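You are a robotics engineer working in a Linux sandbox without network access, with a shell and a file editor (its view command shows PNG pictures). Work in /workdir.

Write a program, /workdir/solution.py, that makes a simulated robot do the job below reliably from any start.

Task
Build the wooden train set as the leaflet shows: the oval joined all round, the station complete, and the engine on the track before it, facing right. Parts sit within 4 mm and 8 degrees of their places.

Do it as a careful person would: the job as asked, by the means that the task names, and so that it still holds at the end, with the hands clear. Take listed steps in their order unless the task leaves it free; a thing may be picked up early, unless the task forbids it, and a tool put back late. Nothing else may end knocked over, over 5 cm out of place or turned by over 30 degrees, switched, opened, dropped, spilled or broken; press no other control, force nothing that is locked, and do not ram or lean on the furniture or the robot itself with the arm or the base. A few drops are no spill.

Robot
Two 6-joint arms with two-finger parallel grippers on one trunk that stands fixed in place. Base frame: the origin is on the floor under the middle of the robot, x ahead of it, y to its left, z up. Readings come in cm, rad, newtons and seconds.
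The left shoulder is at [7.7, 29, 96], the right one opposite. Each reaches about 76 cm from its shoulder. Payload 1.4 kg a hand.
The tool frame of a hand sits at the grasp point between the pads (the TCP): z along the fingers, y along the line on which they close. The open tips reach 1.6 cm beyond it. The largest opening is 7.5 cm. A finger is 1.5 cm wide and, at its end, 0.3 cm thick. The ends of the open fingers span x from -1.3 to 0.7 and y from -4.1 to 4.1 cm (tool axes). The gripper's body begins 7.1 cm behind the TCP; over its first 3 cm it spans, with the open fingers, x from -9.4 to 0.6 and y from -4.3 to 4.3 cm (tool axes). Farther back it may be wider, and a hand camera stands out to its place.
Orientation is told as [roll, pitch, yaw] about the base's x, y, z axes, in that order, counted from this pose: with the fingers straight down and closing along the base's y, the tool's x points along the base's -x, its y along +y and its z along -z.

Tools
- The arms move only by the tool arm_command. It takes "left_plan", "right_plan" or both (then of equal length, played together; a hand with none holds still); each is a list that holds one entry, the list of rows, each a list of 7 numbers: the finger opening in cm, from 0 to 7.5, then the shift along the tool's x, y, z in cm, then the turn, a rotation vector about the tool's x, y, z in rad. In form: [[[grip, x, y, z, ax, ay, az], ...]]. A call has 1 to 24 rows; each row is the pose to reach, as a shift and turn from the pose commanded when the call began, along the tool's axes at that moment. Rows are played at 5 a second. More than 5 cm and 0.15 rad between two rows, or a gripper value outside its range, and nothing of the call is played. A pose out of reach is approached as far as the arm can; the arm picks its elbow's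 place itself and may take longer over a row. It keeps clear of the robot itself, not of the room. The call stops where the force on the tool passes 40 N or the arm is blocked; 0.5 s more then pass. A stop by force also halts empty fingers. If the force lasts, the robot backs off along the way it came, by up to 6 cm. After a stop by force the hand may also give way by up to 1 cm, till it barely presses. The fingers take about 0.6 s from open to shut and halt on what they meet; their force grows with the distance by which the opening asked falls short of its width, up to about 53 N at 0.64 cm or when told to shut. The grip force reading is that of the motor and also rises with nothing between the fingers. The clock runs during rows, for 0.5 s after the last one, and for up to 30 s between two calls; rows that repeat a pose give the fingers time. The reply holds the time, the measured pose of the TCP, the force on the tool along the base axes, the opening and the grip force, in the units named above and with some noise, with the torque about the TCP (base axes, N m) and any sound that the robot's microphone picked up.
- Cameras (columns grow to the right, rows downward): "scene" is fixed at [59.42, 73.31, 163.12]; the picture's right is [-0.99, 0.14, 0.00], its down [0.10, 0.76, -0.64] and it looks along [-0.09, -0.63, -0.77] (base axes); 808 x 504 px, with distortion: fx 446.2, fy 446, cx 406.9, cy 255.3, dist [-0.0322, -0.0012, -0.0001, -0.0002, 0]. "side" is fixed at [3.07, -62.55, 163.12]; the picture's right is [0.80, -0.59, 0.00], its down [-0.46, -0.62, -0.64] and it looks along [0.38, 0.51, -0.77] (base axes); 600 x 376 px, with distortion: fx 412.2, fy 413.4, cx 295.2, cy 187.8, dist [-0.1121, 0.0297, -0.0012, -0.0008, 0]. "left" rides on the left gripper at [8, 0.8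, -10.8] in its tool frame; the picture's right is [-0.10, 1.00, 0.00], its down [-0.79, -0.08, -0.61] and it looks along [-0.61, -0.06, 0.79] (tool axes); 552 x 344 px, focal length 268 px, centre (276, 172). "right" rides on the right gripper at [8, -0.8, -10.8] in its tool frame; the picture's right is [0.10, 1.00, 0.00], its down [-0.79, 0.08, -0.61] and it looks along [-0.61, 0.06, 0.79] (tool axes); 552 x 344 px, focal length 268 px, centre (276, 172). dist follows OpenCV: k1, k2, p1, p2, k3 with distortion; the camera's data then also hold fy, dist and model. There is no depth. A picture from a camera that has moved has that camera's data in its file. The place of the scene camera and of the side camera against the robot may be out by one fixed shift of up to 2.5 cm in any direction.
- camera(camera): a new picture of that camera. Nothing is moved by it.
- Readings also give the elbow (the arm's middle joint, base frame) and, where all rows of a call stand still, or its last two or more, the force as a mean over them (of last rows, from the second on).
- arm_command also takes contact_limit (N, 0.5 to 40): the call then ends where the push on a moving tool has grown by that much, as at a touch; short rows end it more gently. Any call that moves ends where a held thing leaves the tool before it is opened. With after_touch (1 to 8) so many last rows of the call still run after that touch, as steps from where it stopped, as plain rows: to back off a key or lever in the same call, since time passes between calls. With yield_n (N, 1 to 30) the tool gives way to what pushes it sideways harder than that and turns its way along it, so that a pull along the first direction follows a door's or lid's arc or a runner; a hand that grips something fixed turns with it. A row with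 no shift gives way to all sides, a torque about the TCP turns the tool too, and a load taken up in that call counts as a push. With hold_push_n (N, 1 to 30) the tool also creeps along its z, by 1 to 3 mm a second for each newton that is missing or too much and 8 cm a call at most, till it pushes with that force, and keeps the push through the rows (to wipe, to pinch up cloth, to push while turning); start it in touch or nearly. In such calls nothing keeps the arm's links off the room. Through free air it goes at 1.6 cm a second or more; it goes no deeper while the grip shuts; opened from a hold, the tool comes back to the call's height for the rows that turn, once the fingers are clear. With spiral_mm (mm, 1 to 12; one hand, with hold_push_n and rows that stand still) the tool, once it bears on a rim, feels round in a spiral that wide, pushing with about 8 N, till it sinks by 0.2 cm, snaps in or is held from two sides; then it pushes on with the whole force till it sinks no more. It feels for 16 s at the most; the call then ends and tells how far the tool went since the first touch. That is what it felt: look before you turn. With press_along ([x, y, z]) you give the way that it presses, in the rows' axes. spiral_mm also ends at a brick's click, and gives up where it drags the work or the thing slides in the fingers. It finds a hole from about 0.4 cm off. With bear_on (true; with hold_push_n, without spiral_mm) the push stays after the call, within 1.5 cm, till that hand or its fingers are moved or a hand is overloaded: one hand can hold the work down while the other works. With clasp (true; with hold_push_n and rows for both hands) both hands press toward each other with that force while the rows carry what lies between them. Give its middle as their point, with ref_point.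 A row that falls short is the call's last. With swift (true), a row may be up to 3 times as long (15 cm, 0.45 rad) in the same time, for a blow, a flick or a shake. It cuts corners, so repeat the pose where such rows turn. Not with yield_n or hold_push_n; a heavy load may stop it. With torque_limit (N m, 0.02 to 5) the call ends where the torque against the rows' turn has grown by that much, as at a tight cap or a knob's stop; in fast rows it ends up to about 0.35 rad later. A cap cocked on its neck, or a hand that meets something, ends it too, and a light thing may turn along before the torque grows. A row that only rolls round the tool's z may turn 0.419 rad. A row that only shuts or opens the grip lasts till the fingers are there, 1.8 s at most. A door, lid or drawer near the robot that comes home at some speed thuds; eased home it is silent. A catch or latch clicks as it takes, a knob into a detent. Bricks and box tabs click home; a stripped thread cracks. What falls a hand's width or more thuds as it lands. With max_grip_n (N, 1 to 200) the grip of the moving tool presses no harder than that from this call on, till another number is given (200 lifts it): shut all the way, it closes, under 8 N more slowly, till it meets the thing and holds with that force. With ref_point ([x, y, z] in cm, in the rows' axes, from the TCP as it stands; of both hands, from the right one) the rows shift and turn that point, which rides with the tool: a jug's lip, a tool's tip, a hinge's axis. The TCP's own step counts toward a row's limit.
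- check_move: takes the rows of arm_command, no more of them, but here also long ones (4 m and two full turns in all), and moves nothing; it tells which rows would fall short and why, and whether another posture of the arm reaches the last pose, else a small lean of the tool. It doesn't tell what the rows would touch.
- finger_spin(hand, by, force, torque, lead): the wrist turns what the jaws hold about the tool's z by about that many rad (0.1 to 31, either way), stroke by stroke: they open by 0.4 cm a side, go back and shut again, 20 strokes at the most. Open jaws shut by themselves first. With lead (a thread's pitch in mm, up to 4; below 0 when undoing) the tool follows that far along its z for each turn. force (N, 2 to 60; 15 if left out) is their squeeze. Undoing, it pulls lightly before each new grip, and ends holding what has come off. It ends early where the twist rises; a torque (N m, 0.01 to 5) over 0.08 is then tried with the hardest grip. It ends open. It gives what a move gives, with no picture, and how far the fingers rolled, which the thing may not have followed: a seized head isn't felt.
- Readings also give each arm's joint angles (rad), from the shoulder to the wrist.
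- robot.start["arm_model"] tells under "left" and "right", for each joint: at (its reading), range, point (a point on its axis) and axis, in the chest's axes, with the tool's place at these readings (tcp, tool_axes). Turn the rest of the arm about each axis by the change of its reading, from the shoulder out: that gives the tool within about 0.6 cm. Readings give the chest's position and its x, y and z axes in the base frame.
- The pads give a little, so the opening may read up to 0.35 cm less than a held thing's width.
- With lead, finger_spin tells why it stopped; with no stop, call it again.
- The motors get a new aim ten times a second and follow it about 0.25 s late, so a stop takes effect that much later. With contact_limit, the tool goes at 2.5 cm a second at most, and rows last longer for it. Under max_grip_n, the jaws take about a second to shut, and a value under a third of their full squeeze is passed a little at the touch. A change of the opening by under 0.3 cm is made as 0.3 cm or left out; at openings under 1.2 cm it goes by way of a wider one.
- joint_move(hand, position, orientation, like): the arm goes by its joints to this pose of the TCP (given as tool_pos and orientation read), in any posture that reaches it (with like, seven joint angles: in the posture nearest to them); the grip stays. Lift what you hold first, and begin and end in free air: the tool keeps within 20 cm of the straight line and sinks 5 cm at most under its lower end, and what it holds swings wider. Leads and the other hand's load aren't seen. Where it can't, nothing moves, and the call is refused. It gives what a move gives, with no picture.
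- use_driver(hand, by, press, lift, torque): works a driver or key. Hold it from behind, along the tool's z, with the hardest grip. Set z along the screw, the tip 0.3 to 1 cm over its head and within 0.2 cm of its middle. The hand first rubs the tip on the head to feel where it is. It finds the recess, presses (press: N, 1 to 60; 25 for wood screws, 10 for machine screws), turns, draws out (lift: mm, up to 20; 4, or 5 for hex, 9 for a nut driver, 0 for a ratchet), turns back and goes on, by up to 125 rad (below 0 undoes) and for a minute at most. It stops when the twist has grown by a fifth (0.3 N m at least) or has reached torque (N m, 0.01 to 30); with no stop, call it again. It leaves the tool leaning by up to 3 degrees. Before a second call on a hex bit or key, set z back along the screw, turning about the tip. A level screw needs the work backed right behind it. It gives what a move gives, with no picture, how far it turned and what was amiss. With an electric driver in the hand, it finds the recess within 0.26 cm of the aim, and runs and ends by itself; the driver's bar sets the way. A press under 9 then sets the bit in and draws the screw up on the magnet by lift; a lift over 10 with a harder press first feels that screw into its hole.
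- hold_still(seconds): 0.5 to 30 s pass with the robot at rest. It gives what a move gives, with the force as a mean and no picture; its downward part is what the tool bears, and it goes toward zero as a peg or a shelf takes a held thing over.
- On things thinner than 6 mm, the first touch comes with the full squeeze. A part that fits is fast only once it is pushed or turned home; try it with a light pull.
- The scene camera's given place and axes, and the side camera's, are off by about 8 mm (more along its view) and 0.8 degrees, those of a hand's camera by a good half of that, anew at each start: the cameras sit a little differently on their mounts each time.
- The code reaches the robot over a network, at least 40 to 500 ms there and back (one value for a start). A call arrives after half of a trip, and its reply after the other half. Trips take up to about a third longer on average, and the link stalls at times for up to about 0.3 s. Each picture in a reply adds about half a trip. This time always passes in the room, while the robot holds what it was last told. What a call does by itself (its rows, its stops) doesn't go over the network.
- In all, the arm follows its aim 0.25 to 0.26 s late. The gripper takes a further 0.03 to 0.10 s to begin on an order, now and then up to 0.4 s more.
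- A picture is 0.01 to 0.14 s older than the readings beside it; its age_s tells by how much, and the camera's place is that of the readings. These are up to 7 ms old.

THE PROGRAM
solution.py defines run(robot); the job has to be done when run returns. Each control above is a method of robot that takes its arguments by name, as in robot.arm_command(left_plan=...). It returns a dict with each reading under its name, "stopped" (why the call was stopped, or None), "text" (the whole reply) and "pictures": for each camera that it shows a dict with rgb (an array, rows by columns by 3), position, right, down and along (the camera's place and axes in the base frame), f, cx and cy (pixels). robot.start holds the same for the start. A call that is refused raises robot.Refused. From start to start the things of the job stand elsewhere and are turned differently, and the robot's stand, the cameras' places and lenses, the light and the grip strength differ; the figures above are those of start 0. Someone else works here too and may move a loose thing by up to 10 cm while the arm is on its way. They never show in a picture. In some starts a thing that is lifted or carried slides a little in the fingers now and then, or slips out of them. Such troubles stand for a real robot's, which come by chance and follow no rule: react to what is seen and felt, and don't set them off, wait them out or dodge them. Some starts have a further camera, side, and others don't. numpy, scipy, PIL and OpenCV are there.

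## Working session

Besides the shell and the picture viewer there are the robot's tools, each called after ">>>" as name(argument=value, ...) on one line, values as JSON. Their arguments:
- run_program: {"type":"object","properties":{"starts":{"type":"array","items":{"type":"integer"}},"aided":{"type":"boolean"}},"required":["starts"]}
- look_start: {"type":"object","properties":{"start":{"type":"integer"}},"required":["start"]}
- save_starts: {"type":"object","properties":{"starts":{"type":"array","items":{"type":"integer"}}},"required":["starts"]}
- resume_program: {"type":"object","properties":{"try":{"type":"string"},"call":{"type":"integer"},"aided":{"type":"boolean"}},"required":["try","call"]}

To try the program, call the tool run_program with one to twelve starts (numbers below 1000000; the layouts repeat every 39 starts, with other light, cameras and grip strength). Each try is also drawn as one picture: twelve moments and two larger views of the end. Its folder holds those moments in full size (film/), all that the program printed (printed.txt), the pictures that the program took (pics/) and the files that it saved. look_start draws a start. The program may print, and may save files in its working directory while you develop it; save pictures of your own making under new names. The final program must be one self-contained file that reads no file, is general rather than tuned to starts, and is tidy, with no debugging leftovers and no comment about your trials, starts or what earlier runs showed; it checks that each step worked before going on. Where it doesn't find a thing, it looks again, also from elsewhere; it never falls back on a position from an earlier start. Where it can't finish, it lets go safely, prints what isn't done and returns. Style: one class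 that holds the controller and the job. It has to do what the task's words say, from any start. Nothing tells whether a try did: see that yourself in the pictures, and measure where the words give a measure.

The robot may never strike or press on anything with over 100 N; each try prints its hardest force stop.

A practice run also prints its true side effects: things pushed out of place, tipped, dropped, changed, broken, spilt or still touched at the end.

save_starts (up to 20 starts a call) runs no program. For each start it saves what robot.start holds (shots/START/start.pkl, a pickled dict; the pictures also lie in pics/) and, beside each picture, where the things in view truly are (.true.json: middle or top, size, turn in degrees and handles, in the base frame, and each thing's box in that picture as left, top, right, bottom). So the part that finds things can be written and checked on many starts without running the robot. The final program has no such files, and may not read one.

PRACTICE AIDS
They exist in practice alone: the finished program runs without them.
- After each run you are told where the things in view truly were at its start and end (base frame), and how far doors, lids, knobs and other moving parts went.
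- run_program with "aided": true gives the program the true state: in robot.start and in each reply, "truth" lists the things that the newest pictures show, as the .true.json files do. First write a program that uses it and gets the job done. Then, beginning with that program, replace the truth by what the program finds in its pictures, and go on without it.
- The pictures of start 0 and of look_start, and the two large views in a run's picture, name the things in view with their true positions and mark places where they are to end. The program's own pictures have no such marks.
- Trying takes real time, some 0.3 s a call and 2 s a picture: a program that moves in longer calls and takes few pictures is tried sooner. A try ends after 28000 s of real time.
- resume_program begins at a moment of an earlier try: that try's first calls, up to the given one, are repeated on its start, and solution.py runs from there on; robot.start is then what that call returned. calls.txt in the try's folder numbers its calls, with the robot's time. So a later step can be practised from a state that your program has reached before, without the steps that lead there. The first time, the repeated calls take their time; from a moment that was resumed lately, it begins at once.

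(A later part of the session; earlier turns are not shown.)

```bash
cd /workdir && cat src/10_head* src/20_arm* src/30_models*
```

```text
"""Builds the wooden train set as its leaflet shows it.

The hand cameras fit models of the parts to the edges in their pictures. One Kalman filter holds
the places of all parts together with the errors of both arms and camera mounts, so every picture
also calibrates the robot. Each part is steered into its seat by sight and checked afterwards.

Lengths are in cm, angles in rad. The world frame is the base frame with z = 0 on the table top.
Poses are 4 x 4 matrices. A twist is a turn about the origin of a pose and a shift, in world axes.
"""
from itertools import product
from types import SimpleNamespace as Record

import cv2
import numpy as np
from scipy.linalg import block_diag
from scipy.spatial import ConvexHull
from scipy.spatial.transform import Rotation

PI = np.pi


# ------------------------------------------------------------------------------------------ poses

def turn(axis, angle):
    """The pose that is turned about axis 0, 1 or 2; an array of angles gives an array of poses."""
    angle = np.asarray(angle, float)
    i, j = (axis + 1) % 3, (axis + 2) % 3
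    pose = np.tile(np.eye(4), angle.shape + (1, 1))
    pose[..., i, i] = pose[..., j, j] = np.cos(angle)
    pose[..., j, i] = np.sin(angle)
    pose[..., i, j] = -np.sin(angle)
    return pose


def shift(x=0.0, y=0.0, z=0.0):
    vector = np.stack(np.broadcast_arrays(x, y, z), -1)
    pose = np.tile(np.eye(4), vector.shape[:-1] + (1, 1))
    pose[..., :3, 3] = vector
    return pose


def flat(x, y, yaw):
    return shift(x, y) @ turn(2, yaw)


def yaw_of(pose):
    return np.arctan2(pose[..., 1, 0], pose[..., 0, 0])


def wrap(angle, period=2 * PI):
    return (angle + period / 2) % period - period / 2


def inverse(pose):
    return np.linalg.inv(pose)


def carry(pose, points):
    """Points given in the frame of a pose (or of each of many poses), in the frame outside."""
    return np.asarray(points) @ np.swapaxes(pose[..., :3, :3], -1, -2) + pose[..., None, :3, 3]


def nudge(pose, twist):
    moved = pose.copy()
    moved[:3, :3] = Rotation.from_rotvec(twist[:3]).as_matrix() @ pose[:3, :3]
    moved[:3, 3] += twist[3:]
    return moved


def twist_to(goal, pose):
    spin = Rotation.from_matrix(goal[:3, :3] @ pose[:3, :3].T).as_rotvec()
    return np.r_[spin, goal[:3, 3] - pose[:3, 3]]


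def twists_about(axes, pivots, origin):
    """The twists at an origin (as columns) of unit turns about axes through pivots."""
    return np.vstack([axes.T, np.cross(axes, origin - pivots).T])


def frame_twists(pose, origin):
    """The twists at an origin of unit turns about and shifts along the axes of a pose."""
    axes = pose[:3, :3]
    return np.hstack([twists_about(axes.T, pose[:3, 3], origin), np.vstack([0 * axes, axes])])


def variances(*sigmas):
    return np.diag(np.hstack(sigmas) ** 2)


# ------------------------------------------------------------------------------------------- arms

TABLE_HEIGHT = 74.0
SIDES = {"left": 1, "right": -1}
DOWN = np.diag([-1.0, 1.0, -1.0, 1.0])
SHOULDER = np.array([6.0, 30.0, 96.0 - TABLE_HEIGHT])
SHOULDER_OFFSET, UPPER_ARM, FOREARM, WRIST = 2.0, 26.4, (24.5, 6.0), 7.4
HAND = (4.4, 16.63)
JOINT_LOW = np.array([-2.4, -1.45, 0.42, -1.48, 0.15, -2.0])
JOINT_HIGH = np.array([2.4, 1.95, 2.98, 1.48, 2.99, 2.0])
LINK_MASSES = np.array([1.5, 1.0, 0.45, 0.9])
DEAD_BAND = np.array([0.0027, 0.007, 0.0035, 0.0025, 0.0023, 0.0038])
JOINT_PLAY = np.array([0.0022, 0.0008, 0.0008, 0.0008, 0.0015, 0.0015])
OFFSET_DRIFT = 0.0006
TIP, FULL_OPENING = 1.6, 7.5
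SHELF = (12.5, 19.0)

# An arm's errors: offsets, sag per unit of load and present play of its joints; twists of its base
# and of its camera's mount.
OFFSETS, SAG, PLAY, BASE, MOUNT = (slice(6 * i, 6 * i + 6) for i in range(5))
ERROR_MEAN = np.r_[np.zeros(7), 0.0005, 0.0005, 0.01, 0.016, np.zeros(19)]
ERROR_SIGMA = np.r_[[0.025] * 6, 1e-6, 0.001, 0.0015, 0.006, 0.008, 1e-6, JOINT_PLAY,
                    0.012, 0.012, 0.005, 0.3, 0.3, 0.6, [0.007] * 3, 0.5, 0.5, 0.9]


def links(side, joints):
    """The frames after each joint and that of the tool, for one set of joint angles or many."""
    q = np.moveaxis(np.asarray(joints, float), -1, 0)
    frames = [shift(*SHOULDER * [1, side, 1]) @ turn(2, -side * q[0])]
    for step in (shift(SHOULDER_OFFSET) @ turn(1, q[1]),
                 shift(z=UPPER_ARM) @ turn(1, q[2] - PI / 2),
                 shift(FOREARM[0], 0, FOREARM[1]) @ turn(1, q[3] - PI / 2),
                 shift(z=-WRIST) @ turn(0, side * (q[4] - PI / 2)),
                 turn(2, side * q[5]),
                 shift(-HAND[0], 0, -HAND[1]) @ DOWN):
        frames.append(frames[-1] @ step)
    return frames


def joint_axes(side, frames):
    """The axis of each joint and a point on it."""
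    columns, signs = (2, 1, 1, 1, 0, 2), (-side, 1, 1, 1, side, side)
    axes = [sign * frame[:3, column] for frame, column, sign in zip(frames, columns, signs)]
    return np.array(axes), np.array([frame[:3, 3] for frame in frames[:6]])


def joint_loads(side, joints):
    """The torque of the arm's weight on each joint, in N m."""
    frames = links(side, joints)
    axes, pivots = joint_axes(side, frames)
    centres = np.array([pivots[1:3].mean(0), pivots[2:4].mean(0), pivots[4],
                        pivots[4] + 8 * frames[6][:3, 2]])
    weights = np.outer(LINK_MASSES, [0, 0, -0.0981])
    beyond = [np.array([1, 2, 3, 5]) >= joint for joint in range(6)]
    return np.array([np.cross(centres[borne] - pivot, weights[borne]).sum(0) @ axis
                     for axis, pivot, borne in zip(axes, pivots, beyond)])


def solve_joints(side, tool):
    """The joint angles, elbow up, for a pose of the tool or many. Out of reach, the arm stretches
    toward it, with the elbow just beyond its limit."""
    wrist = carry(tool, [[-HAND[0], 0, -HAND[1]]])[..., 0, :] - SHOULDER * [1, side, 1]
    azimuth = np.arctan2(wrist[..., 1], wrist[..., 0])
    local = turn(2, -azimuth) @ tool @ DOWN
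    pitch = np.arctan2(local[..., 0, 2], local[..., 2, 2])
    lean = -np.arcsin(np.clip(local[..., 1, 2], -1, 1))
    roll = np.arctan2(local[..., 1, 0], local[..., 1, 1])
    out = np.hypot(wrist[..., 0], wrist[..., 1]) - SHOULDER_OFFSET + WRIST * np.sin(pitch)
    up = wrist[..., 2] + WRIST * np.cos(pitch)
    forearm = np.hypot(*FOREARM)
    cosine = (out ** 2 + up ** 2 - UPPER_ARM ** 2 - forearm ** 2) / (2 * UPPER_ARM * forearm)
    bend = np.arccos(np.clip(cosine, -1, 0.985))
    shoulder = np.arctan2(out, up) - np.arctan2(forearm * np.sin(bend),
                                                UPPER_ARM + forearm * np.cos(bend))
    elbow = bend + np.arctan2(FOREARM[1], FOREARM[0])
    return np.stack([-side * azimuth, shoulder, elbow, wrap(pitch - shoulder - elbow + PI),
                     PI / 2 + side * lean, side * roll], -1)


def tool_at(side, joints):
    return links(side, joints)[6]


def joint_room(joints):
    """How far the joints are from the nearest of their limits; negative beyond one."""
    return np.minimum(joints - JOINT_LOW, JOINT_HIGH - joints).min(-1)


# ------------------------------------------------------------------------------ shapes of the parts

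WOOD, BLUE, RED, WHITE, YELLOW, BLACK, LEAF, BARK, CLOTH = range(9)
# For each paint: a mix of red, green and blue that is higher on it than around it, its least value.
PAINT_MIX = np.array([[1, 0, 0], [0, 0, 1], [1, -1, 0], [0.5, 0, 0.5], [1, 0, -1],
                      [-0.2, -0.7, -0.1], [-1.7, 1.3, 0], [1.2, -1.2, 0]], np.float32)
PAINT_LEAST = np.array([95, 90, 25, 115, 50, -65, 18, 8])
CLOTH_COLOUR = np.array([90, 115, 78], np.float32)
SIGHT, HAND_SHADOW = 58.0, 21.0

TRACK_TOP, TRACK_WIDTH, HALF_STRAIGHT, RADIUS, HALF_BEND = 1.2, 4.0, 7.2, 10.0, PI / 8
JOINT_CENTRE, PEG, NECK, SOCKET, SLOT, END_GAP = 1.15, 0.577, 0.32, 0.7, 0.42, 0.02
RAILS = ((-2.0, 1), (-1.6, -1), (-1.0, 1), (1.0, -1), (1.6, 1), (2.0, -1))
PLATFORM_TOP, PLATFORM, LEDGE = 1.8, (9.2, 2.6, 11.6), 6.5
HOLE, HOLE_DEPTH, GROOVE, ROOF_SOCKET = 0.8, 1.2, 0.3, 0.8
POST_HOLES, TREE_HOLES, SIGNAL_HOLE = ((-3, 6), (3, 6)), ((-7.5, 10), (7.5, 10)), (7.5, 4)
RED_LAMP = np.array([0, -0.75, 6.15])
TILTS, ROUND = np.radians([0, 10, 20, 32, 44, 56, -15]), 12


def solid(paint, points):
    """A convex body: its corners and the planes that bound it."""
    hull = ConvexHull(points)
    return Record(paint=paint, points=hull.points[hull.vertices],
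                  planes=np.unique(hull.equations.round(5), axis=0))


def block(paint, xs, ys, zs, bevel=0.0):
    corners = np.array(list(product(xs, ys, zs)), float)
    inward = bevel * np.sign(corners.mean(0) - corners)
    return solid(paint, np.vstack([corners + inward * (1 - axis) for axis in np.eye(3)]))


def lathe(paint, profile, pose=np.eye(4)):
    """A body of revolution about the z axis of a pose, from pairs of radius and height."""
    angles = np.arange(20) * PI / 10
    return solid(paint, carry(pose, [(1.008 * radius * np.cos(a), 1.008 * radius * np.sin(a), z)
                                     for radius, z in profile for a in angles]))


def line(start, end):
    """Samples of an edge that has the face on its left: x, y and the outward normal."""
    start, span = np.array(start, float), np.subtract(end, start)
    length = np.linalg.norm(span)
    count = max(1, round(length / 0.22) - 1)
    points = start + np.outer(np.arange(1, count + 1) / (count + 1), span)
    return np.c_[points, np.tile([span[1] / length, -span[0] / length], (count, 1))]


def arc(centre, radius, first, last):
    angles = np.linspace(first, last, round(abs(last - first) * radius / 0.22) + 1)[1:-1]
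    radial = np.c_[np.cos(angles), np.sin(angles)]
    return np.c_[centre + radius * radial, np.sign(last - first) * radial]


def lay(samples, pose, height, paint, worth=1):
    """Edge samples in the plane z = height of a pose: point and outward normal, both in space,
    the paint of their face, and their worth in telling whether a model fits."""
    return np.c_[carry(pose, np.c_[samples[:, :2], np.full(len(samples), height)]),
                 samples[:, 2:] @ pose[:3, :2].T, np.tile([paint, worth], (len(samples), 1))]


def along_track(kind, distance):
    """The pose on the centre line of a piece of track at a distance from its middle."""
    if kind == "curve":
        return shift(y=RADIUS) @ turn(2, distance / RADIUS) @ shift(y=-RADIUS)
    return shift(distance)


def track_end(kind, sign):
    """The peg end (sign 1) or the socket end (sign -1) of a piece of track."""
    return along_track(kind, sign * (RADIUS * HALF_BEND if kind == "curve" else HALF_STRAIGHT))


def track_edges(kind):
    if kind == "curve":
        rails = [arc((0, RADIUS), RADIUS - y, -PI / 2 - way * HALF_BEND, -PI / 2 + way * HALF_BEND)
                 for y, way in RAILS]
    else:
        rails = [line((-way * HALF_STRAIGHT, y), (way * HALF_STRAIGHT, y)) for y, way in RAILS]
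    edges = [lay(np.vstack(rails), np.eye(4), TRACK_TOP, WOOD)]
    for sign, radius, half in ((1, PEG, NECK), (-1, SOCKET, SLOT)):
        spans = ((-2, -1.6), (-1, -half), (half, 1), (1.6, 2))
        faces = [line(*[(-sign * END_GAP, y) for y in span[::sign]]) for span in spans]
        sides = [line(*[(x, side * half) for x in (0, 0.6)[::-side * sign]]) for side in (-1, 1)]
        head = arc((JOINT_CENTRE, 0), radius, -2.5 * sign, 2.5 * sign)
        edges += [lay(np.vstack(faces + sides), track_end(kind, sign), TRACK_TOP, WOOD),
                  lay(head, track_end(kind, sign), TRACK_TOP, WOOD, len(edges[0]) / 40)]
    return np.vstack(edges)


def track_solids(kind):
    count = 3 if kind == "curve" else 1
    half = RADIUS * HALF_BEND if kind == "curve" else HALF_STRAIGHT
    section = list(product([0], (-2, 2), (0, TRACK_TOP)))
    cuts = carry(along_track(kind, np.linspace(-half, half, 2 * count + 1)), section)
    peg = carry(track_end(kind, 1), [(x, side * y, z) for x, y in ((0, NECK), (1.2, PEG), (1.7, 0.2))
                                     for side in (-1, 1) for z in (0, TRACK_TOP)])
    bodies = [cuts[2 * i:2 * i + 3].reshape(-1, 3) for i in range(count)]
    return [solid(WOOD, points) for points in bodies + [peg]]


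def platform_edges():
    half, front, back = PLATFORM
    corners = [(LEDGE, 2), (LEDGE, front), (half, front), (half, back), (-half, back),
               (-half, front), (-LEDGE, front), (-LEDGE, 2)]
    rims = [arc(hole, HOLE, 2 * PI, 0) for hole in POST_HOLES + TREE_HOLES + (SIGNAL_HOLE,)]
    sides = [line(*pair) for pair in zip(corners, corners[1:])]
    return lay(np.vstack(rims + sides), np.eye(4), PLATFORM_TOP, BLUE)


def dowel(paint, height):
    return lathe(paint, ((0.65, 0), (0.75, 0.1), (0.75, height - 0.1), (0.65, height)))


def engine_solids():
    wheels = [lathe(BLACK, ((1.0, -0.2), (1.0, 0.2)), shift(x, y, 1.0) @ turn(0, PI / 2))
              for x, y in product((-2.1, 2.1), (-1.3, 1.3))]
    boiler = ((1.0, -0.65), (1.15, -0.5), (1.15, 3.25), (1.0, 3.4))
    return wheels + [block(BLACK, (-3.6, 3.6), (-0.9, 0.9), (0.6, 2.1), 0.1),
                     block(RED, (-3.62, -0.87), (-1.4, 1.4), (2.1, 4.7), 0.19),
                     lathe(RED, boiler, shift(z=3.0) @ turn(1, PI / 2)),
                     lathe(BLACK, ((0.49, 4.1), (0.49, 5.22), (0.41, 5.3)), shift(2.3))]


def grips(sites, sides, tilts=TILTS):
    """Poses of the tool in a part's frame, each with its cost. The fingertips stand at a site
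    (a pose and its cost), come from one of so many sides, and tilt about the closing line."""
    poses = [site @ turn(2, 2 * PI * side / sides) @ shift(z=0.45 * abs(np.sin(tilt)))
             @ turn(1, -tilt) @ DOWN @ shift(0.1, 0, -TIP)
             for (site, _), side, tilt in product(sites, range(sides), tilts)]
    costs = [cost + 2.5 * abs(tilt) for (_, cost), _, tilt in product(sites, range(sides), tilts)]
    return np.array(poses), np.array(costs)


def track_grips(kind, distances):
    return grips([(along_track(kind, distance) @ shift(z=0.2), 0.15 * abs(distance))
                  for distance in distances], 2)


def model(solids, key, grasps=(None, None), width=0.0, count=1, folds=1, edges=None):
    """A kind of part: its bodies, the paint to look for, the grips on it and its width there, how
    many the set has, in how many turns it looks the same, and the edges of its top faces if these
    are to be fitted instead of its outline."""
    points = np.vstack([body.points for body in solids])
    low, high = points.min(0), points.max(0)
    grid = [np.linspace(low[i], high[i], int((high - low)[i] / 1.3) + 2) for i in (0, 1)]
    return Record(solids=solids, key=key, grips=grasps[0], grip_costs=grasps[1], width=width,
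                  count=count, folds=folds, edges=edges, points=points, centre=(low + high) / 2,
                  sole=np.array(list(product(*grid, [0.0]))))


MODELS = {
    "station": model(
        track_solids("straight")
        + [block(BLUE, (-PLATFORM[0], PLATFORM[0]), PLATFORM[1:], (0, PLATFORM_TOP)),
           block(BLUE, (-LEDGE, LEDGE), (2, PLATFORM[1]), (0, PLATFORM_TOP))],
        BLUE, grips([(shift(0, 6, PLATFORM_TOP - 0.5) @ turn(2, PI / 2), 0)], 2, TILTS[:3]), 4.5,
        edges=np.vstack([track_edges("straight"), platform_edges()])),
    "curve": model(track_solids("curve"), WOOD, track_grips("curve", range(-2, 3)), 4.0, count=8,
                   edges=track_edges("curve")),
    "straight": model(track_solids("straight"), WOOD, track_grips("straight", range(-4, 5, 2)), 4.0,
                      edges=track_edges("straight")),
    "engine": model(engine_solids(), RED, grips([(shift(-2.2, 0, 2.9), 0)], 2), 2.8),
    "roof": model([solid(RED, [(x, side * y, z) for x, side in product((-4.8, 4.8), (-1, 1))
                               for y, z in ((2.1, 0), (2.1, 1.2), (0, 2.6))])],
                  RED, track_grips("roof", (-2, 0, 2)), 4.2, folds=2),
    "signal": model([dowel(YELLOW, 4.1), block(BLACK, (-0.75, 0.75), (-0.75, 0.75), (4, 7), 0.13)],
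                    YELLOW, grips([(shift(z=4.8), 0)], 4), 1.5),
    "post": model([dowel(WHITE, 6.0)], WHITE, grips([(shift(z=4.0), 0)], ROUND), 1.5, count=2,
                  folds=ROUND),
    "tree": model([dowel(BARK, 2.5),
                   lathe(LEAF, ((0.9, 2.4), (1.37, 2.6), (1.6, 3.3), (1.35, 4.2), (0.22, 6.6)))],
                  LEAF, grips([(shift(z=2.5), 0)], ROUND), 3.2, count=2, folds=ROUND),
}


# ------------------------------------------------------------------------------- shape of the hand

# Sections of a finger from its tip up: z in the tool's frame, x of its back edge, and how far its
# inner and outer faces lie beyond half the opening. All have the same front edge.
FINGER = np.array([(1.5, -0.46, 0, 0.27), (0.9, -1.07, 0, 0.46), (-0.9, -2.67, 0.06, 0.76),
                   (-2.6, -4.42, 0.22, 1.46), (-4.6, -6.2, 0.3, 2.31), (-5.6, -7.2, 0.3, 2.7)])
FINGER_FRONT, CAMERA = 0.52, (8.0, 0.0, -10.8)


def finger_corners(section, opening, side):
    z, back, inner, outer = section
    return [(x, side * (opening / 2 + y), z) for x, y in
            ((back, inner), (FINGER_FRONT, inner), (FINGER_FRONT, outer), (back, inner + 0.2))]


def finger_solids(opening):
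    return [solid(BLACK, finger_corners(low, opening, side) + finger_corners(high, opening, side))
            for side in (-1, 1) for low, high in zip(FINGER, FINGER[1:])]


def palm_solid(opening):
    half = max(4.3, opening / 2 + 2.8)
    return block(BLACK, (-9.4, 1.0), (-half, half), (-8.5, -6.2))


def hand_points(opening):
    """Points all over the lower side of a hand, its camera and its wrist."""
    heights = np.r_[np.arange(TIP, -1, -0.4), np.arange(-1.3, -5.6, -0.8)]
    sections = np.c_[heights, np.array([np.interp(-heights, -FINGER[:, 0], column)
                                        for column in FINGER.T[1:]]).T]
    corners = np.array([finger_corners(section, opening, side)
                        for section in sections for side in (-1, 1)])
    half = max(4.3, opening / 2 + 3.0)
    palm = [(x, y, min(-5.6, x + 2.0)) for x in np.linspace(-9.6, 1, 9)
            for y in np.linspace(-half, half, 10)]
    camera = CAMERA + np.array(list(product((-1.6, 0, 1.6), (-2.2, 0, 2.2), (-1.6, 1.6))))
    wrist = list(product((-10.5, 2), (-6, 6), (-13, -20, -28)))
    return np.vstack([corners[:, [0, 1, 2]].reshape(-1, 3), corners.mean(1), palm, camera, wrist])
```

```bash
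cd /workdir && cat src/40_vision* src/45_leaflet*
```

```text
# --------------------------------------------------------------------------------------- pictures

GUESS_SPREAD = variances(0.05, 0.05, 0.15, 1.0, 1.0, 0.5)


def cloth_colour(rgb):
    """The usual colour of the table's green cloth in a picture, or None if it shows too little."""
    pixels = cv2.blur(rgb, (5, 5))[::3, ::3].reshape(-1, 3).astype(np.float32)
    green = (pixels[:, 1] > 1.1 * pixels[:, [0, 2]].max(1)) & (pixels[:, 1] > 25)
    return np.median(pixels[green], 0) if green.mean() > 0.1 else None


def paint_labels(colour):
    """The paint of each pixel of a picture that is balanced on the cloth; -1 for none."""
    red, green, blue = cv2.split(colour + 6)
    warm, cold = np.log(red / green), np.log(blue / green)
    rules = {
        RED: (warm > 0.55) & (cold > -0.25) & (red > 60),
        YELLOW: (warm > 0) & (warm < 0.5) & (cold < -0.74) & (red > 90),
        WOOD: (warm > 0.02) & (warm < 0.55) & (cold < -0.22) & (red > 50),
        BLUE: (cold > 0.05) & (warm < -0.02) & (green > 65),
        WHITE: (abs(warm - 0.04) < 0.16) & (cold > -0.2) & (green > 120),
        LEAF: (warm < -0.46) & (green > 45),
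        CLOTH: (warm < -0.1) & (cold < -0.18) & (green > 30),
        BLACK: green < 70,
    }
    return np.select(list(rules.values()), list(rules), -1).astype(np.int8)


def project(view, points):
    local = (points - view.pose[:3, 3]) @ view.pose[:3, :3]
    return view.focal * local[..., :2] / np.maximum(local[..., 2:], 0.5) + view.centre


def rays(view, pixels):
    """Directions through pixels, scaled to a depth of 1."""
    local = np.c_[(np.atleast_2d(pixels) - view.centre) / view.focal, np.ones(np.size(pixels) // 2)]
    return local @ view.pose[:3, :3].T


def depth(view, points):
    return (points - view.pose[:3, 3]) @ view.pose[:3, 2]


def at_height(view, pixel, height):
    """Where the ray through a pixel comes down to a height."""
    ray, eye = rays(view, pixel)[0], view.pose[:3, 3]
    return eye + ray * (height - eye[2]) / min(ray[2], -0.05)


def lookup(image, pixels, outside):
    """The values of an image at pixels."""
    column, row = np.moveaxis(np.rint(pixels).astype(int), -1, 0)
    inside = (column > 1) & (row > 1) & (column < image.shape[1] - 2) & (row < image.shape[0] - 2)
    return np.where(inside, image[row * inside, column * inside], outside)


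def entry_depths(view, solids, pose, pixels):
    """For each pixel and each solid, the depth at which the ray enters it, or infinity."""
    planes = np.vstack([body.planes for body in solids])
    starts = np.cumsum([0] + [len(body.planes) for body in solids[:-1]])
    eye = carry(inverse(pose), [view.pose[:3, 3]])[0]
    rate = rays(view, pixels) @ pose[:3, :3] @ planes[:, :3].T
    crossing = -(planes[:, :3] @ eye + planes[:, 3]) / np.where(rate == 0, 1e-9, rate)
    enter = np.maximum.reduceat(np.where(rate < 0, crossing, -np.inf), starts, 1)
    leave = np.minimum.reduceat(np.where(rate >= 0, crossing, np.inf), starts, 1)
    return np.where((enter < leave) & (enter > 0), enter, np.inf)


def fill(canvas, pixels, value):
    hull = cv2.convexHull(np.rint(np.clip(pixels, -3000, 3000) * 8).astype(np.int32))
    cv2.fillConvexPoly(canvas, hull, value, shift=3)


def grow(mask, pixels):
    return cv2.dilate(mask.astype(np.uint8), np.ones((2 * pixels + 1,) * 2, np.uint8)) > 0


def cover(view, solids, pose):
    """The mask of the pixels that solids cover."""
    canvas = np.zeros(view.labels.shape, np.uint8)
    for body in solids:
        fill(canvas, project(view, carry(pose, body.points)), 1)
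    return canvas > 0


def outline(view, solids, pose):
    """The edges that solids show where their outlines part one paint from another."""
    found = []
    for index, body in enumerate(solids):
        points = carry(pose, body.points)
        pixels = project(view, points)
        ring = cv2.convexHull(pixels.astype(np.float32), returnPoints=False).ravel()
        ring = np.r_[ring, ring[0]]
        spans = np.diff(pixels[ring], axis=0)
        lengths = np.linalg.norm(spans, axis=1) + 1e-9
        ends = np.cumsum(lengths)
        marks = np.arange(1.0, ends[-1], max(2.0, ends[-1] / 140))
        side = np.searchsorted(ends, marks)
        rest = ((ends[side] - marks) / lengths[side])[:, None]
        found.append(np.c_[rest * points[ring[side]] + (1 - rest) * points[ring[side + 1]],
                           spans[side][:, ::-1] * [1, -1] / lengths[side, None],
                           np.full(len(side), index)])
    found = np.vstack(found)
    points, normals, owners = found[:, :3], found[:, 3:5], found[:, 5].astype(int)
    paints = np.array([body.paint for body in solids])
    if len(solids) > 1:
        pixels, others = project(view, points), owners[:, None] != np.arange(len(solids))
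        before = entry_depths(view, solids, pose, pixels) < depth(view, points)[:, None] - 0.04
        beside = np.isfinite(entry_depths(view, solids, pose, pixels + 1.5 * normals))
        keep = ~(others & (before | beside & (paints == paints[owners, None]))).any(1)
        points, normals, owners = points[keep], normals[keep], owners[keep]
    return points, normals, paints[owners], np.ones(len(points))


def model_edges(view, shape, pose):
    """Points on the edges that a model shows: with normals in the picture, paints and worth."""
    if shape.edges is None:
        return outline(view, shape.solids, pose)
    edges = shape.edges[::1 + int(depth(view, pose[:3, 3]) > 28)]
    points = carry(pose, edges[:, :3])
    tangents = np.cross([0, 0, 1], edges[:, 3:6]) @ pose[:3, :3].T
    pixels = project(view, points)
    normals = (project(view, points + 0.01 * tangents) - pixels)[:, ::-1] * [-1, 1]
    normals /= np.linalg.norm(normals, axis=1, keepdims=True) + 1e-12
    keep = entry_depths(view, shape.solids[-2:], pose, pixels).min(1) > depth(view, points) - 0.25
    return points[keep], normals[keep], edges[keep, 6].astype(int), edges[keep, 7]


def in_sight(view, points, others):
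    """Which points are in the picture and not behind the gripper or others (solids and pose)."""
    pixels, depths = project(view, points), depth(view, points)
    seen = ~lookup(view.hidden, pixels, True) & (depths > 3)
    for solids, pose in others:
        if seen.any():
            seen[seen] = entry_depths(view, solids, pose, pixels[seen]).min(1) > depths[seen] - 0.25
    return seen


def find_edges(view, points, normals, paints, reach):
    """Along each normal, how far off the paint ends in the picture; NaN where it does not."""
    pixels, least = project(view, points), PAINT_LEAST[paints]
    least = np.where(depth(view, points) < HAND_SHADOW, np.minimum(least, 0.45 * least), least)
    steps = np.arange(-np.ceil(reach) - 3, np.ceil(reach) + 3.1, 0.5)
    grid = (pixels[:, None] + steps[:, None] * normals[:, None]).astype(np.float32)
    aside = (0.8 * normals[:, None, ::-1] * [1, -1]).astype(np.float32)
    colours = sum(cv2.remap(view.colour, grid + k * aside, None, cv2.INTER_LINEAR,
                            borderMode=cv2.BORDER_REPLICATE) for k in (-1, 0, 1)) / 3
    level = np.einsum("nsc,nc->ns", colours, PAINT_MIX[paints])
    slope = level[:, 2:-4] - level[:, 4:-2]
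    before, here, after = slope[:, :-2], slope[:, 1:-1], slope[:, 2:]
    offsets = steps[4:-4]
    peaks = ((here >= before) & (here > after) & (here > 4.5) & (abs(offsets) <= reach)
             & (level[:, 1:-7] > least[:, None]))
    merit = np.where(peaks, np.sqrt(abs(here)) * np.exp(-0.7 * (offsets / reach) ** 2), 0)
    best = np.arange(len(pixels)), merit.argmax(1)
    bend = np.minimum(before[best] - 2 * here[best] + after[best], -1e-6)
    fine = offsets[best[1]] + 0.25 * (before[best] - after[best]) / bend
    return np.where(merit[best] > 0, fine, np.nan)


def edge_motion(view, points, normals, origin):
    """How far edges move along their normals in the picture for unit twists at an origin."""
    pull = np.c_[normals * view.focal, -((project(view, points) - view.centre) * normals).sum(1)]
    pull = pull @ view.pose[:3, :3].T / depth(view, points)[:, None]
    return np.c_[np.cross(points - origin, pull), pull]


def fit_model(view, shape, expected, spread, others=(), start=None, reach=4.0):
    """Lays a model on the edges in a picture, given its expected pose and that twist's covariance.

    Gives the pose, what the edges alone say about it (information and pull, for twists from the
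    expected pose), the share of the edges in sight and the share of those that were found."""
    pose = expected if start is None else start
    prior = np.linalg.inv(block_diag(spread, 0.2 ** 2))
    swell = 0.0
    for reach in np.maximum(reach * np.array([1, 0.8, 0.55, 0.35, 0.2]), 1.6):
        points, normals, paints, worth = model_edges(view, shape, pose)
        seen = in_sight(view, points, others)
        if seen.sum() < 12:
            return None
        sight, worth = worth[seen].sum() / worth.sum(), worth[seen]
        points, normals, paints = points[seen], normals[seen], paints[seen]
        offsets = find_edges(view, points, normals, paints, reach)
        found = np.isfinite(offsets)
        if found.sum() < 8:
            return Record(pose=pose, sight=sight, quality=0.0, matches=0, surprise=0.0)
        motion = np.c_[edge_motion(view, points, normals, pose[:3, 3]), np.ones(len(points))][found]
        here = np.r_[twist_to(pose, expected), 0]
        wanted = offsets[found] + motion @ here
        twist = np.r_[here[:6], swell]
        for scale in np.maximum(reach * np.array([0.5, 0.3, 0.2, 0.15]), 0.3):
            weights = 1 / (1 + ((wanted - motion @ twist) / scale) ** 2) ** 2 / 0.45 ** 2
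            information = motion.T @ (weights[:, None] * motion)
            pull = motion.T @ (weights * wanted)
            twist = np.linalg.solve(information + prior, pull)
        pose, swell = nudge(expected, twist[:6]), twist[6]
    matches = worth[found][abs(wanted - motion @ twist) < 0.7]
    share = information[:6, 6] / (information[6, 6] + prior[6, 6])
    return Record(pose=pose, information=information[:6, :6] - np.outer(share, information[6, :6]),
                  pull=pull[:6] - share * pull[6], sight=sight, matches=len(matches),
                  quality=matches.sum() / worth.sum(),
                  surprise=twist[:6] @ prior[:6, :6] @ twist[:6])


def match_template(view, shape, pose, mask, reach):
    """Slides the key paint of a model over a mask of that paint, by up to reach pixels.

    Gives how well they overlap at best and the pose, at the same height, for that place."""
    bodies = sorted(shape.solids, key=lambda body: -depth(view, carry(pose, body.points)).mean())
    corners = project(view, carry(pose, shape.points))
    low = np.floor(corners.min(0)).astype(int) - 4
    size = np.ceil(corners.max(0)).astype(int) + 5 - low
    if size.max() > 500:
        return 0.0, pose
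    canvas = np.zeros(size[::-1], np.uint8)
    for body in bodies:
        fill(canvas, project(view, carry(pose, body.points)) - low, int(body.paint == shape.key))
    window = np.array([[1, 0, reach - low[0]], [0, 1, reach - low[1]]], np.float32)
    painted, clear = (cv2.warpAffine(image.astype(np.uint8), window, tuple(size + 2 * reach),
                                     flags=cv2.INTER_NEAREST) for image in (mask, ~view.hidden))
    common, around, visible = (
        cv2.matchTemplate(image, template.astype(np.uint8), cv2.TM_CCORR)
        for image, template in ((painted, canvas), (painted, grow(canvas, 3)), (clear, canvas)))
    overlap = common / (0.85 * visible + 0.15 * canvas.sum() + around - common + 1)
    row, column = np.unravel_index(overlap.argmax(), overlap.shape)
    centre = carry(pose, [shape.centre])[0]
    moved = at_height(view, project(view, centre) + [column - reach, row - reach], centre[2])
    return overlap.max(), shift(*moved - centre) @ pose


def blobs(mask, ground, unknown):
    """The connected patches of a mask that have cloth round a good part of their border."""
    count, index, boxes, centres = cv2.connectedComponentsWithStats(mask.astype(np.uint8))
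    for label in range(1, count):
        left, top, width, height, area = boxes[label]
        if area >= 25:
            window = np.s_[max(top - 6, 0):top + height + 6, max(left - 6, 0):left + width + 6]
            patch = index[window] == label
            border = grow(patch, 5) & ~grow(patch, 2) & ~unknown[window]
            if ground[window][border].sum() > 0.3 * border.sum():
                yield Record(centre=centres[label], area=area, size=max(width, height))


def overlap_in_picture(a, b):
    return (a.min(0) < b.max(0)).all() and (b.min(0) < a.max(0)).all()


def guess_poses(view, shape, mask, blob):
    """The few poses on the table in which a model best covers a patch of its paint."""
    place = at_height(view, blob.centre, shape.centre[2])
    size = np.ptp(shape.points, axis=0).max() * view.focal / depth(view, place)
    if (np.linalg.norm(place - view.pose[:3, 3]) > SIGHT or not 0.3 * size < blob.size < 2.5 * size
            or blob.area < 0.04 * size ** 2):
        return []
    yaws = np.arange(0, 2 * PI / shape.folds if shape.folds < ROUND else 0.1, PI / 12)
    guesses = [match_template(view, shape, flat(*place[:2], yaw) @ shift(*-shape.centre[:2]), mask,
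                              int(0.4 * size) + 4) for yaw in yaws]
    overlaps = np.array([overlap for overlap, _ in guesses])
    peaks = (overlaps >= np.roll(overlaps, 1)) & (overlaps >= np.roll(overlaps, -1)) & (overlaps > 0.45)
    return [guesses[index][1] for index in np.argsort(-overlaps) if peaks[index]][:3]


# --------------------------------------------------------------------- charts of the table from above

CELL, CORNER, GRID = 0.25, np.array([-10.0, -90.0]), (480, 720)


def cells(points):
    """The rows and columns of the chart under points."""
    index = np.rint((points[..., :2] - CORNER) / CELL).astype(int)
    return index[..., 0].clip(0, GRID[0] - 1), index[..., 1].clip(0, GRID[1] - 1)


def seen_from_above(view, mask):
    """A mask of a picture, laid on the table."""
    to_world = np.array([[0, CELL, CORNER[0]], [CELL, 0, CORNER[1]], [0, 0, 0]])
    to_world[:, 2] -= view.pose[:3, 3]
    lens = np.array([[view.focal, 0, view.centre[0]], [0, view.focal, view.centre[1]], [0, 0, 1]])
    chart = cv2.warpPerspective(mask.astype(np.uint8), lens @ view.pose[:3, :3].T @ to_world,
                                GRID[::-1], flags=cv2.INTER_NEAREST | cv2.WARP_INVERSE_MAP)
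    near = np.zeros(GRID, np.uint8)
    ahead = view.pose[:3, 3] + 20 * view.pose[:3, 2]
    cv2.circle(near, tuple(map(int, cells(ahead)[::-1])), int(52 / CELL), 1, -1)
    return (chart & near) > 0



def relief(placed):
    """A chart of the heights of some shapes, each given with its pose."""
    bodies = [carry(pose, body.points) for shape, pose in placed for body in shape.solids]
    chart = np.zeros(GRID, np.float32)
    for points in sorted(bodies, key=lambda points: points[:, 2].max()):
        fill(chart, ((points[:, :2] - CORNER) / CELL)[:, ::-1], points[:, 2].max())
    return chart


def widen(chart, margin):
    size = 2 * round(margin / CELL) + 1
    return cv2.dilate(chart, cv2.getStructuringElement(cv2.MORPH_ELLIPSE, (size, size)))


def clearance(chart, poses, points):
    """How far some points in the frame of a pose, or of each of many, stay above a chart."""
    points = carry(poses, points)
    return (points[..., 2] - chart[cells(points)]).min(-1)


# ------------------------------------------------------------------------------------ the leaflet

JOINT_SLACK, POST_TOP = 0.06, PLATFORM_TOP - HOLE_DEPTH + 6.0


def joined(kind, previous, pose):
    """The pose of a piece of track that goes straight on from the peg of another."""
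    return pose @ track_end(previous, 1) @ shift(JOINT_SLACK) @ inverse(track_end(kind, -1))


def leaflet():
    """The steps in their order. Each has a kind of part, its pose in the station's frame, and the
    height over that pose at which it enters its seat."""
    steps = [("station", np.eye(4), 0.0)]
    for kind in ["curve"] * 4 + ["straight"] + ["curve"] * 4:
        steps.append((kind, joined(kind, *steps[-1][:2]), TRACK_TOP))
    steps.append(("engine", shift(z=TRACK_TOP - GROOVE), GROOVE))
    holes = (SIGNAL_HOLE,) + TREE_HOLES + POST_HOLES
    for kind, hole in zip(("signal", "tree", "tree", "post", "post"), holes):
        steps.append((kind, shift(*hole, PLATFORM_TOP - HOLE_DEPTH), HOLE_DEPTH))
    steps.append(("roof", shift(0, POST_HOLES[0][1], POST_TOP - ROOF_SOCKET), ROOF_SOCKET))
    return [Record(index=index, kind=kind, shape=MODELS[kind], pose=pose, entry=entry,
                   track=kind in ("curve", "straight"))
            for index, (kind, pose, entry) in enumerate(steps)]


STEPS = leaflet()
OVAL = STEPS[:10]


def alike(shape, pose):
    """The poses in which a part looks the same as in a given one."""
    return pose @ turn(2, 2 * PI * np.arange(shape.folds) / shape.folds)


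def joint_centre(kind, sign):
    """The middle of the peg (sign 1) or the socket (sign -1) of a piece of track."""
    return track_end(kind, sign) @ shift(JOINT_CENTRE)


def laid_on(anchors, targets):
    """The motion on the table that lays two points as well as it can on two others."""
    (x, y), (u, v) = (points[1, :2] - points[0, :2] for points in (anchors, targets))
    return (flat(*targets.mean(0)[:2], np.arctan2(v, u) - np.arctan2(y, x))
            @ shift(*-anchors.mean(0)[:2]))


def nearest_alike(shape, goal, pose):
    """Of the poses that look like a goal, the one that is turned most like a pose."""
    if shape.folds == ROUND:
        return shift(*goal[:3, 3]) @ turn(2, yaw_of(pose))
    goals = alike(shape, goal)
    return goals[abs(wrap(yaw_of(goals) - yaw_of(pose))).argmin()]


def misfit(shape, pose, goal):
    """How far a part is from a goal: sideways, in height, in its turn and in its tilt."""
    goal = nearest_alike(shape, goal, pose)
    ends = np.outer((-1, 1), (0.3 * np.ptp(shape.points[:, 0]), 0, 0))
    gaps = carry(pose, ends) - carry(goal, ends)
    return Record(side=np.linalg.norm(gaps[:, :2], axis=1).max(), height=gaps[:, 2].max(),
                  yaw=abs(wrap(yaw_of(pose) - yaw_of(goal))),
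                  tilt=np.arccos(min(pose[2, 2], 1.0)))
```

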